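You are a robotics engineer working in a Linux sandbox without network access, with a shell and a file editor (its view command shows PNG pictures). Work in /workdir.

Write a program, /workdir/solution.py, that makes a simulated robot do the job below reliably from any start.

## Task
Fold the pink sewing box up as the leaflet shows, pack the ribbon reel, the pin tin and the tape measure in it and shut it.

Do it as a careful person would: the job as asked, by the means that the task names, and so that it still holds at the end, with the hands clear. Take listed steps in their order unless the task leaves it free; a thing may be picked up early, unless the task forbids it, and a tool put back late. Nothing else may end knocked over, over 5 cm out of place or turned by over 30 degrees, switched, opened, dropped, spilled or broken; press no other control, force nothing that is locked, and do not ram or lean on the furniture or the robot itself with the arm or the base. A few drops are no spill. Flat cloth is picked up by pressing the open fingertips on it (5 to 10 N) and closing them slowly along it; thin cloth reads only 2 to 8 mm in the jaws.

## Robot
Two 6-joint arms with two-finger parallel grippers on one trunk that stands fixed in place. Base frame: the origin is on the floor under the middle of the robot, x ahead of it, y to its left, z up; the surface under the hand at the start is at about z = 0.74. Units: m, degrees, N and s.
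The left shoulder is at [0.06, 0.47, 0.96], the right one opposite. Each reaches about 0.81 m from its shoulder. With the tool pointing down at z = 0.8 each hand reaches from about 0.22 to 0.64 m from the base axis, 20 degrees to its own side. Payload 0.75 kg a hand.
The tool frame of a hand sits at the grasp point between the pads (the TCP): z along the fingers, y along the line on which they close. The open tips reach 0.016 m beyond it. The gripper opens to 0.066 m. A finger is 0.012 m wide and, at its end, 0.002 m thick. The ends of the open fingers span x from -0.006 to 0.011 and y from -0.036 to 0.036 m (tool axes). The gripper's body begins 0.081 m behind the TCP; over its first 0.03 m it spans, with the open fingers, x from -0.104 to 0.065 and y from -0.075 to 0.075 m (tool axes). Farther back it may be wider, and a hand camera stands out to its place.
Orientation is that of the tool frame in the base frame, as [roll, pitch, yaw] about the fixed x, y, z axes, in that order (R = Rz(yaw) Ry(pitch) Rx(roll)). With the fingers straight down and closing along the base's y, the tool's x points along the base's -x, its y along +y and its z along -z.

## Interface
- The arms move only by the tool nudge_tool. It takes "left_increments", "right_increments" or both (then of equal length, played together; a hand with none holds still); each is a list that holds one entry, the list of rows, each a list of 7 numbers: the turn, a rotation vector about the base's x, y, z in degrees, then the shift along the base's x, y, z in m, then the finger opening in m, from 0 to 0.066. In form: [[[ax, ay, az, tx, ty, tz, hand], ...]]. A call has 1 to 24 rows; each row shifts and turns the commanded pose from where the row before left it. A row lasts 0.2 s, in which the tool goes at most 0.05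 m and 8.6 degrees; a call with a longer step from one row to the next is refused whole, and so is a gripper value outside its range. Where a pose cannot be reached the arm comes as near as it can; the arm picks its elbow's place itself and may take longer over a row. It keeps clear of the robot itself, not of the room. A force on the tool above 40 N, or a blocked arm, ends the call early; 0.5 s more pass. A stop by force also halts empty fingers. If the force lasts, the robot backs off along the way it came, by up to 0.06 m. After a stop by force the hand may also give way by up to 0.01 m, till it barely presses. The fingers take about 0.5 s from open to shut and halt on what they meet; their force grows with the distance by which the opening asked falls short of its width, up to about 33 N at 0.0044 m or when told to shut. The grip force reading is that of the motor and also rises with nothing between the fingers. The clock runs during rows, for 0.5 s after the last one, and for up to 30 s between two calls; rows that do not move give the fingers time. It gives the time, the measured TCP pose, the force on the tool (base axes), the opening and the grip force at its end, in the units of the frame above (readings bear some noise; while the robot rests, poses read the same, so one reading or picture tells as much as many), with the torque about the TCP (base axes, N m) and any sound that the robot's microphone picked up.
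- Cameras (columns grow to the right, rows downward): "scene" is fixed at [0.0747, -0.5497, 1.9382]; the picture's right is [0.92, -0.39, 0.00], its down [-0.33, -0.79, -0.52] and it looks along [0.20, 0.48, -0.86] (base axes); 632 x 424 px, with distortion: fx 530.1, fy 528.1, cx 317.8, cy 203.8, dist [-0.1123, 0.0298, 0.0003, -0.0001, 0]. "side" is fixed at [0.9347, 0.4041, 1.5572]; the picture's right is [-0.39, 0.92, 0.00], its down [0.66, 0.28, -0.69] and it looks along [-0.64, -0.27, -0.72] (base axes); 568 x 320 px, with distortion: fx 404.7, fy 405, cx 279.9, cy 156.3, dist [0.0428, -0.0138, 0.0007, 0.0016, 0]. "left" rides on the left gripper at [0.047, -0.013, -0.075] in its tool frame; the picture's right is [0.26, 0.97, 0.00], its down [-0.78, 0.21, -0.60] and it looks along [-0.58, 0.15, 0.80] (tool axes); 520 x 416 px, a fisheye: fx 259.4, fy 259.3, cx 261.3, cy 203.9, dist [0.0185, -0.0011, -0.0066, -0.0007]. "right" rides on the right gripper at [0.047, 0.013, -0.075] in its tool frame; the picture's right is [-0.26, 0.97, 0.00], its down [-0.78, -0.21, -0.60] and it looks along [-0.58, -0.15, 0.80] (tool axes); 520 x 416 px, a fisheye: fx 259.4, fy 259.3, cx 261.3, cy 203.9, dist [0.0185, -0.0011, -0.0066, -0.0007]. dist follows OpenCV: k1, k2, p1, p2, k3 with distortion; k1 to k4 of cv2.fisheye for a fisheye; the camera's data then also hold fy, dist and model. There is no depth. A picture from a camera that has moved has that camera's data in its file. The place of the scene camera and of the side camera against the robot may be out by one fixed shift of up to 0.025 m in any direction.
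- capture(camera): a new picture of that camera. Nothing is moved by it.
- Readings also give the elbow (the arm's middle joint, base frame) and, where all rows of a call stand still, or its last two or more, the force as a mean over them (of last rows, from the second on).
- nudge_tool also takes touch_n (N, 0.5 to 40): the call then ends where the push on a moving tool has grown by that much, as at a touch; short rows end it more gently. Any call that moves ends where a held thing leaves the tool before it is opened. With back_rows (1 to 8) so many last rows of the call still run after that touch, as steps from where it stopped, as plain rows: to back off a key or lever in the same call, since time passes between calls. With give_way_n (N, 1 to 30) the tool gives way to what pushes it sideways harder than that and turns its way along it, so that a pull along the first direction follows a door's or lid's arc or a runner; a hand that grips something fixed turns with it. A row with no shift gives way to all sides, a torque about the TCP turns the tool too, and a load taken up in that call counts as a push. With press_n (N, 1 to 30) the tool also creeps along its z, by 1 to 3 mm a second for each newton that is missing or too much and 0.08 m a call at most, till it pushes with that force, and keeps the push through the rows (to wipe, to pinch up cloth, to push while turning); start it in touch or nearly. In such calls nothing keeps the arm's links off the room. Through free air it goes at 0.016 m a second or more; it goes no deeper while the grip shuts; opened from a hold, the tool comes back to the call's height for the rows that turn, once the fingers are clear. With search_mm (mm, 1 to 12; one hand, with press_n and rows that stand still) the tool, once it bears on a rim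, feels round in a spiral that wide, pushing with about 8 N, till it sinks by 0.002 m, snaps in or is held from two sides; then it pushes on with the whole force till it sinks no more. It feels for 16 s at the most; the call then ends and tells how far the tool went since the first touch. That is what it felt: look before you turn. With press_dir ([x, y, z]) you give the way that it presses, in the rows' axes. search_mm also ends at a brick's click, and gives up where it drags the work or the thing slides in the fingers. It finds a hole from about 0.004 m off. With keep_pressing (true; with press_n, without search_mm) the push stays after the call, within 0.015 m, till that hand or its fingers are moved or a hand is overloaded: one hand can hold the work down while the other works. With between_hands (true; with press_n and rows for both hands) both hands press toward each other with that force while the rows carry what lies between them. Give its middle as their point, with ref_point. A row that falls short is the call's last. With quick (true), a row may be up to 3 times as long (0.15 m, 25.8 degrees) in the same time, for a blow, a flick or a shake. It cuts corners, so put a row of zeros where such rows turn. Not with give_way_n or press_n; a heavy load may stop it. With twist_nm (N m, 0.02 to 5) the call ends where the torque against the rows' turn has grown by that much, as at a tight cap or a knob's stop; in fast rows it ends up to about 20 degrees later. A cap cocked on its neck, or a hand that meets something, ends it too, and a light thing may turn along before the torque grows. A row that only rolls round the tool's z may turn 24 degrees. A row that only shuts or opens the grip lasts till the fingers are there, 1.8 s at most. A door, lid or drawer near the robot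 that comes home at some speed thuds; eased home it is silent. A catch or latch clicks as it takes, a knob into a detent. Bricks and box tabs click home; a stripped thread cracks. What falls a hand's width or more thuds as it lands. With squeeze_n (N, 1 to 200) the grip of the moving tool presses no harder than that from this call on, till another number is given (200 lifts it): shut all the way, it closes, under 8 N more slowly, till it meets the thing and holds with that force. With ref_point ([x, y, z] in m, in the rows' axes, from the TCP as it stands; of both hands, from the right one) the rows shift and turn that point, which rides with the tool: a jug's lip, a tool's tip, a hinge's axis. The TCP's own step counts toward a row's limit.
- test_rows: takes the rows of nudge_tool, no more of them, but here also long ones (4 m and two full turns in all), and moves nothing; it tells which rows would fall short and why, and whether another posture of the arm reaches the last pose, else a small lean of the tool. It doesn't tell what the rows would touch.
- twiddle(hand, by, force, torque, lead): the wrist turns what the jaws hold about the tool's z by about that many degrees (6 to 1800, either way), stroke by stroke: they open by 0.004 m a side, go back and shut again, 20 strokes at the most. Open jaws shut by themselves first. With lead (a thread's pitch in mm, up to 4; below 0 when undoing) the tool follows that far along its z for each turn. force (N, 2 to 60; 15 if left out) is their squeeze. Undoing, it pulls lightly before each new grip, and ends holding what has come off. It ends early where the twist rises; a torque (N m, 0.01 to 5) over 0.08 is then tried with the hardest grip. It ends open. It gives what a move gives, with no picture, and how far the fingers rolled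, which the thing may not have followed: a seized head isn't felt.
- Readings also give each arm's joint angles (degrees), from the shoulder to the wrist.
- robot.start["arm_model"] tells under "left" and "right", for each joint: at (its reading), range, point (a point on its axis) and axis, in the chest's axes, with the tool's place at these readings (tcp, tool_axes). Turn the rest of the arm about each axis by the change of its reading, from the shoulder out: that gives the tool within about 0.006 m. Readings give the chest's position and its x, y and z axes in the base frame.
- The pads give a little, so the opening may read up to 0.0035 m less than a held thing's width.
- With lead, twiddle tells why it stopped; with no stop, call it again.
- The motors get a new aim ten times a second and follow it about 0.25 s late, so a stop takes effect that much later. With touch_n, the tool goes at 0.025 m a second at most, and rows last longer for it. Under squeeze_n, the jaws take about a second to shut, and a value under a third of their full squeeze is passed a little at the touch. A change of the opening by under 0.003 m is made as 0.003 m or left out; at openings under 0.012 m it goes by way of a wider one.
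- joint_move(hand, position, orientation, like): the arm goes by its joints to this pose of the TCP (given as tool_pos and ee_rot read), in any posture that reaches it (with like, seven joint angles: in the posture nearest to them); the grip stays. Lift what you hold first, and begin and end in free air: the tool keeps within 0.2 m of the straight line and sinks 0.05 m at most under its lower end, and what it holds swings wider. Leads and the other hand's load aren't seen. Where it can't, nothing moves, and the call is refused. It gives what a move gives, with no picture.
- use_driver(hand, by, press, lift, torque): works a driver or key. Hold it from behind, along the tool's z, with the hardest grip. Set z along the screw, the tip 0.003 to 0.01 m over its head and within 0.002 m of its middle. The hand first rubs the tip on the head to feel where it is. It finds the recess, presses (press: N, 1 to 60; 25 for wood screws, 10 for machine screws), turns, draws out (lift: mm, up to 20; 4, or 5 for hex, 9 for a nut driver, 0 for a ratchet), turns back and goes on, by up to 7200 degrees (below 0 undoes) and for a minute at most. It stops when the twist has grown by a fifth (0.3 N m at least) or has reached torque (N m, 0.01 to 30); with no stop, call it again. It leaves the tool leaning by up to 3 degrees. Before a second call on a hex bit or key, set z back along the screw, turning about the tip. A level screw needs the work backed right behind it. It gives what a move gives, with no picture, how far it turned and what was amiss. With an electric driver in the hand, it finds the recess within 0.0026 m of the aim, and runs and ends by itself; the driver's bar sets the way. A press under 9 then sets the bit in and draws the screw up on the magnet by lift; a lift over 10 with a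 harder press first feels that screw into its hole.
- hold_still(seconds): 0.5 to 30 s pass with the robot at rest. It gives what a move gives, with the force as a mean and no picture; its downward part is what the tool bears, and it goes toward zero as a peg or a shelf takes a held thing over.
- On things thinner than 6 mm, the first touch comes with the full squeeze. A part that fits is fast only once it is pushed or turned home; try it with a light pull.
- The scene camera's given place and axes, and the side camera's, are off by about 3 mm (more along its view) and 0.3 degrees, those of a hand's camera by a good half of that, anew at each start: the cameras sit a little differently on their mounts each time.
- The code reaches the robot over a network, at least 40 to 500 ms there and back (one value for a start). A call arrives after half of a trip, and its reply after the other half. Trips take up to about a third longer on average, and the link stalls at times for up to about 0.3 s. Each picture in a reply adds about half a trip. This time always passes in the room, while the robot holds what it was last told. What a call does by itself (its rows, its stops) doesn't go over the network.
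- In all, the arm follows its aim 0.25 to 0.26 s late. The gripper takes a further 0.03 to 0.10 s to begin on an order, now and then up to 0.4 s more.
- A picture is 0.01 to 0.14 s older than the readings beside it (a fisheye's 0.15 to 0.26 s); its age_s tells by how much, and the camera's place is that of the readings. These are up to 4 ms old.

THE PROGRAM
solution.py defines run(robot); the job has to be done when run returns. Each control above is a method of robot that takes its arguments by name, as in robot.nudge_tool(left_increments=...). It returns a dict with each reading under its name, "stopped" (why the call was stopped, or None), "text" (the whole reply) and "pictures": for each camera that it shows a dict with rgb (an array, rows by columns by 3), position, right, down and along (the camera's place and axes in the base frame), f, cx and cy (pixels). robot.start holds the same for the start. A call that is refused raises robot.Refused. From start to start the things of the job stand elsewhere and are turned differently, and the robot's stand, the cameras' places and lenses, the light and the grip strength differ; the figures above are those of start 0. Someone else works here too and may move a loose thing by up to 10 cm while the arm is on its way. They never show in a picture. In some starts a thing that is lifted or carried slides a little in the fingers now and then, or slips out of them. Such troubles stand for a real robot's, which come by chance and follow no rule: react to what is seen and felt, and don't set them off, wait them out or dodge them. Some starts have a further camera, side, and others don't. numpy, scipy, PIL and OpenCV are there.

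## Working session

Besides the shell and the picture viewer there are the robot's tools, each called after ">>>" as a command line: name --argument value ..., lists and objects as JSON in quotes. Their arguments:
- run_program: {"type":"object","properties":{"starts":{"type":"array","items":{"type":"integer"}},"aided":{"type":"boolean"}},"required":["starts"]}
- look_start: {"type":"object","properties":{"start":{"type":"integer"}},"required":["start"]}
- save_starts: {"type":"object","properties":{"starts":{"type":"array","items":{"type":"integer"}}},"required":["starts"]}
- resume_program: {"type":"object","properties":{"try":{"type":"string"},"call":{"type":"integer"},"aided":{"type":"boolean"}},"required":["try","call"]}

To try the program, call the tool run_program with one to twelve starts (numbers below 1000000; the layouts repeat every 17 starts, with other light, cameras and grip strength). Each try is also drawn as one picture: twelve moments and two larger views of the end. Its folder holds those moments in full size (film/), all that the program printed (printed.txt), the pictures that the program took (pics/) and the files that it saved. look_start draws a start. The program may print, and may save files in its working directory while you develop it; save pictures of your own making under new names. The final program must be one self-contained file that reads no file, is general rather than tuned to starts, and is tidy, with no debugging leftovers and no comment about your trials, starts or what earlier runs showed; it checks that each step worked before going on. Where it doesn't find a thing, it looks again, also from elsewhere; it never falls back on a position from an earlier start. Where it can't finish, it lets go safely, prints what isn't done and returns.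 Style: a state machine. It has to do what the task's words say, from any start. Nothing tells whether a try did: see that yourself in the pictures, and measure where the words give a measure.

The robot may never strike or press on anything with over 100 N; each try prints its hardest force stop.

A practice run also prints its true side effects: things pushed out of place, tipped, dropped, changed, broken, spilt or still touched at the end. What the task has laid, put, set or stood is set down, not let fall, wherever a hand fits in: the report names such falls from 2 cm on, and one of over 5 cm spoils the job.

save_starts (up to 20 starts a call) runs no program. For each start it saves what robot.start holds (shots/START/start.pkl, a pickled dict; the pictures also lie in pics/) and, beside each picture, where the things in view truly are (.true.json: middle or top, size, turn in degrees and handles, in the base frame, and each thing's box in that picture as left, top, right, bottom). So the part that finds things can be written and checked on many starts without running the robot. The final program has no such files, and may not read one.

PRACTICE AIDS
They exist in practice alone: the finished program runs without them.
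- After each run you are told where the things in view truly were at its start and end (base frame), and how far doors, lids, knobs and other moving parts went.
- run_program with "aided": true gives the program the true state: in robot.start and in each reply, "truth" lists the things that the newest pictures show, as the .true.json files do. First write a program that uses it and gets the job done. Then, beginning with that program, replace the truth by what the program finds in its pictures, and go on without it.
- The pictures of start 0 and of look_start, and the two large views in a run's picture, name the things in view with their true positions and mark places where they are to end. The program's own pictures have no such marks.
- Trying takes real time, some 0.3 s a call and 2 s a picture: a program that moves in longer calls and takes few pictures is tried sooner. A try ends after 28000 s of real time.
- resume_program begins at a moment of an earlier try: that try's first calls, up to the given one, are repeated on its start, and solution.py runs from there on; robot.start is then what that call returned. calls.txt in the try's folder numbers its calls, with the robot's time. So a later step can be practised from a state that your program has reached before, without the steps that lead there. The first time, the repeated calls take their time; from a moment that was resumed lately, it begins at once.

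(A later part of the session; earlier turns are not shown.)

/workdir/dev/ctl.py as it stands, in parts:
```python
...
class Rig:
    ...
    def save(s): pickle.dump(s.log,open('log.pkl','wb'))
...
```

View /tmp/ends.png

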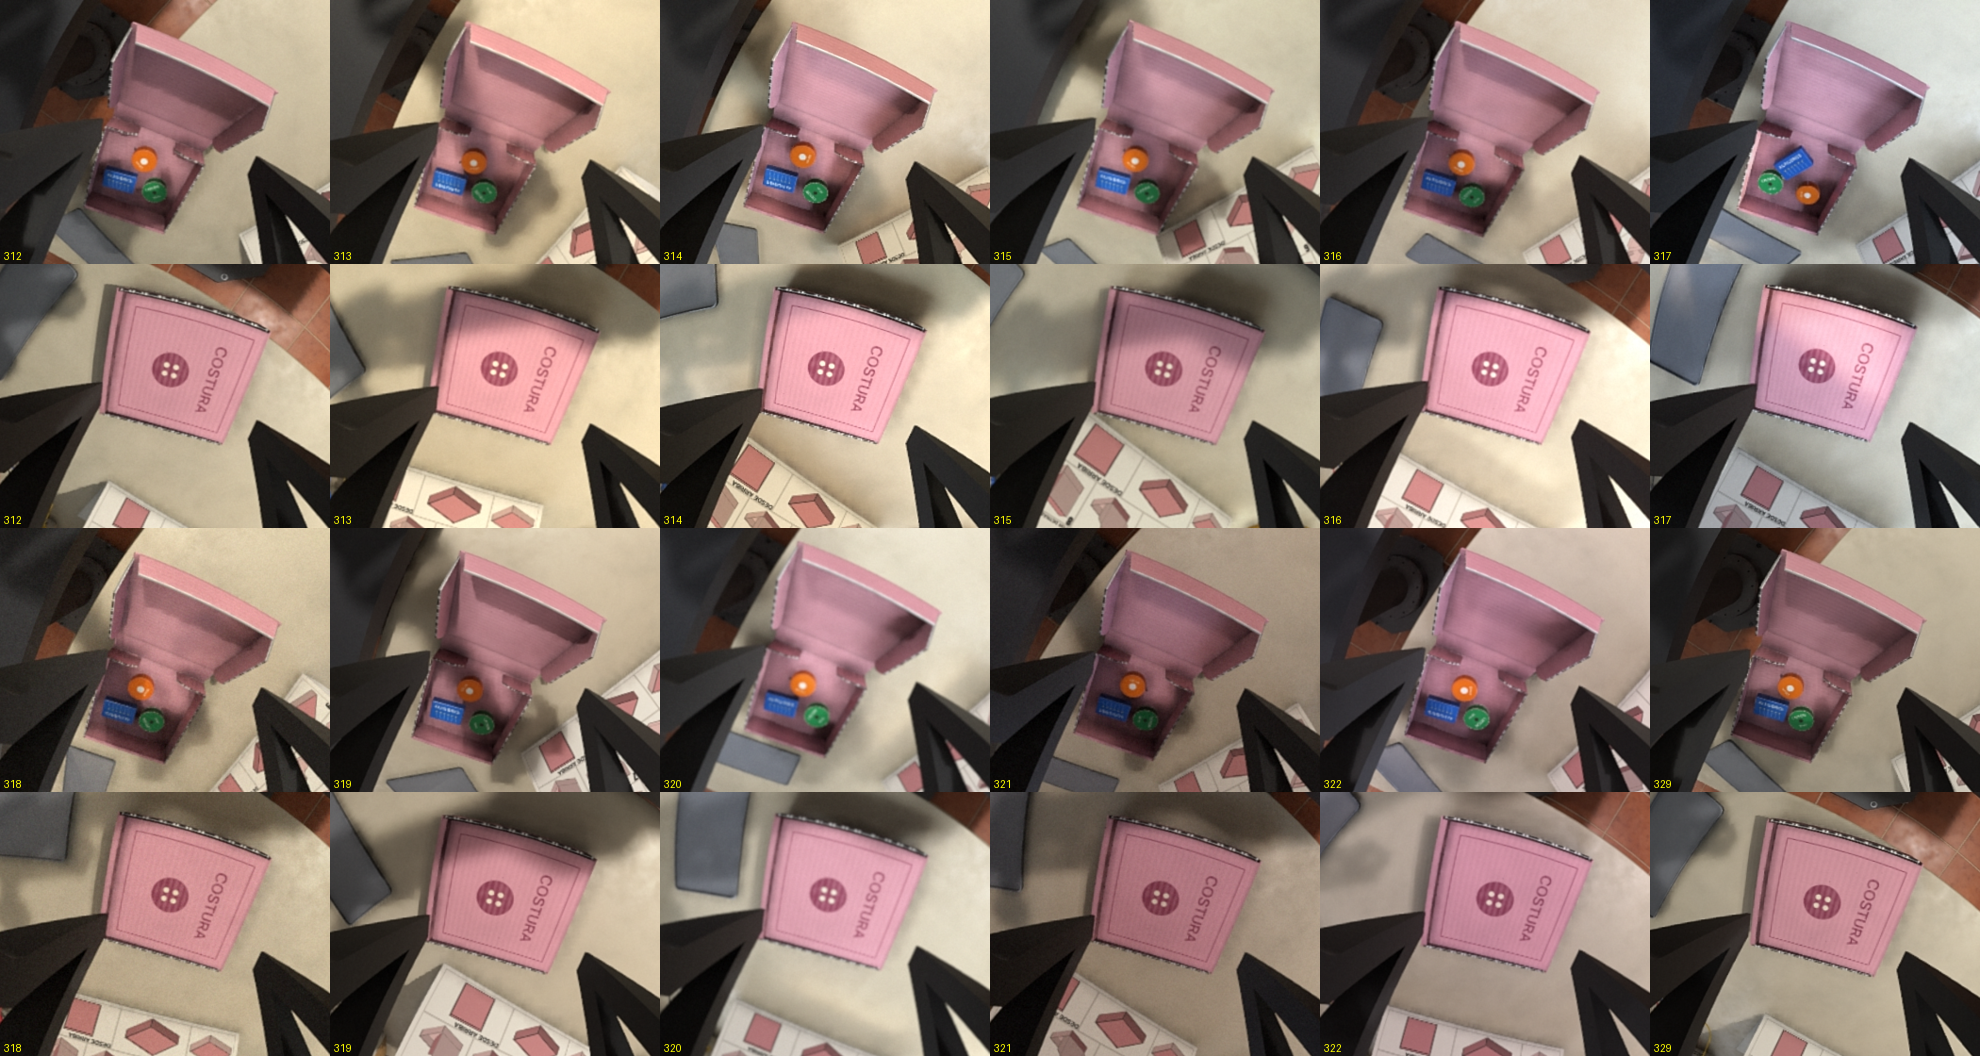

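```bash
cd /workdir && python3 - <<'E'
from PIL import Image
W=Image.new('RGB',(520*3,416))
for i,n in enumerate((495,520,537)): W.paste(Image.open(f'runs/062_start316/pics/{n}_right.png'),(520*i,0))
W.save('/tmp/slip.png')
E
grep -nE "open\(|pickle|truth|imwrite" solution.py | head; head -14 solution.py
```

```text
"""Folds the flat pink sewing box, packs the three notions into it and shuts it.

Places on the box are given in its own frame, in mm: the origin lies on the table under the middle of
the base, u points away from the robot, v toward the lid and z up. All else is in the base frame, in m.
The place of a hand is that of its fingertips. Angles are in degrees, joint angles in radians.
"""
import re
from collections import Counter

import cv2
import numpy as np
from scipy.optimize import least_squares
from scipy.spatial import cKDTree
from scipy.spatial.transform import Rotation
```

View /tmp/slip.png

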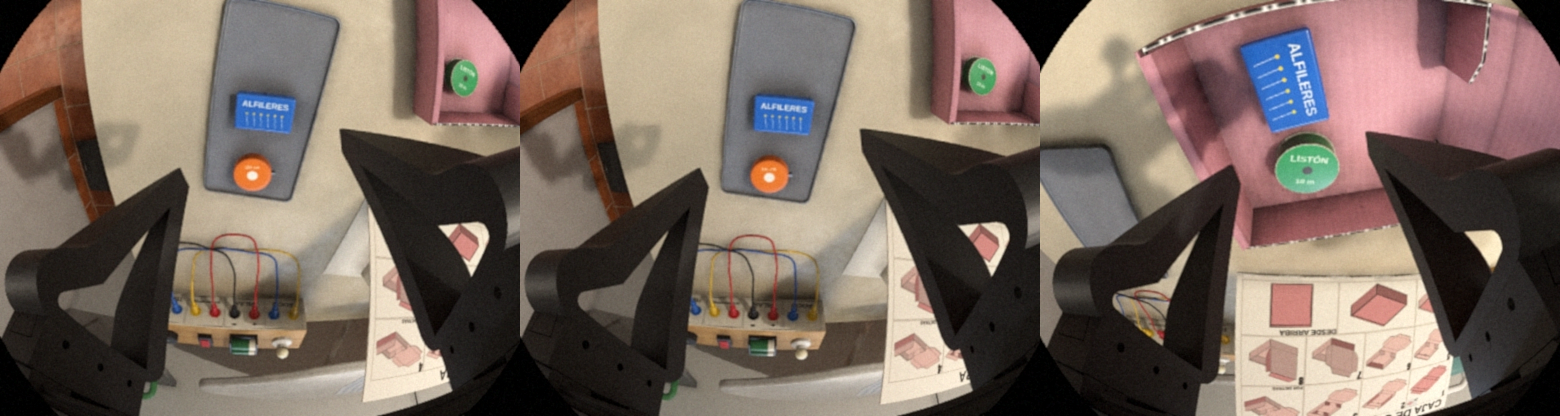

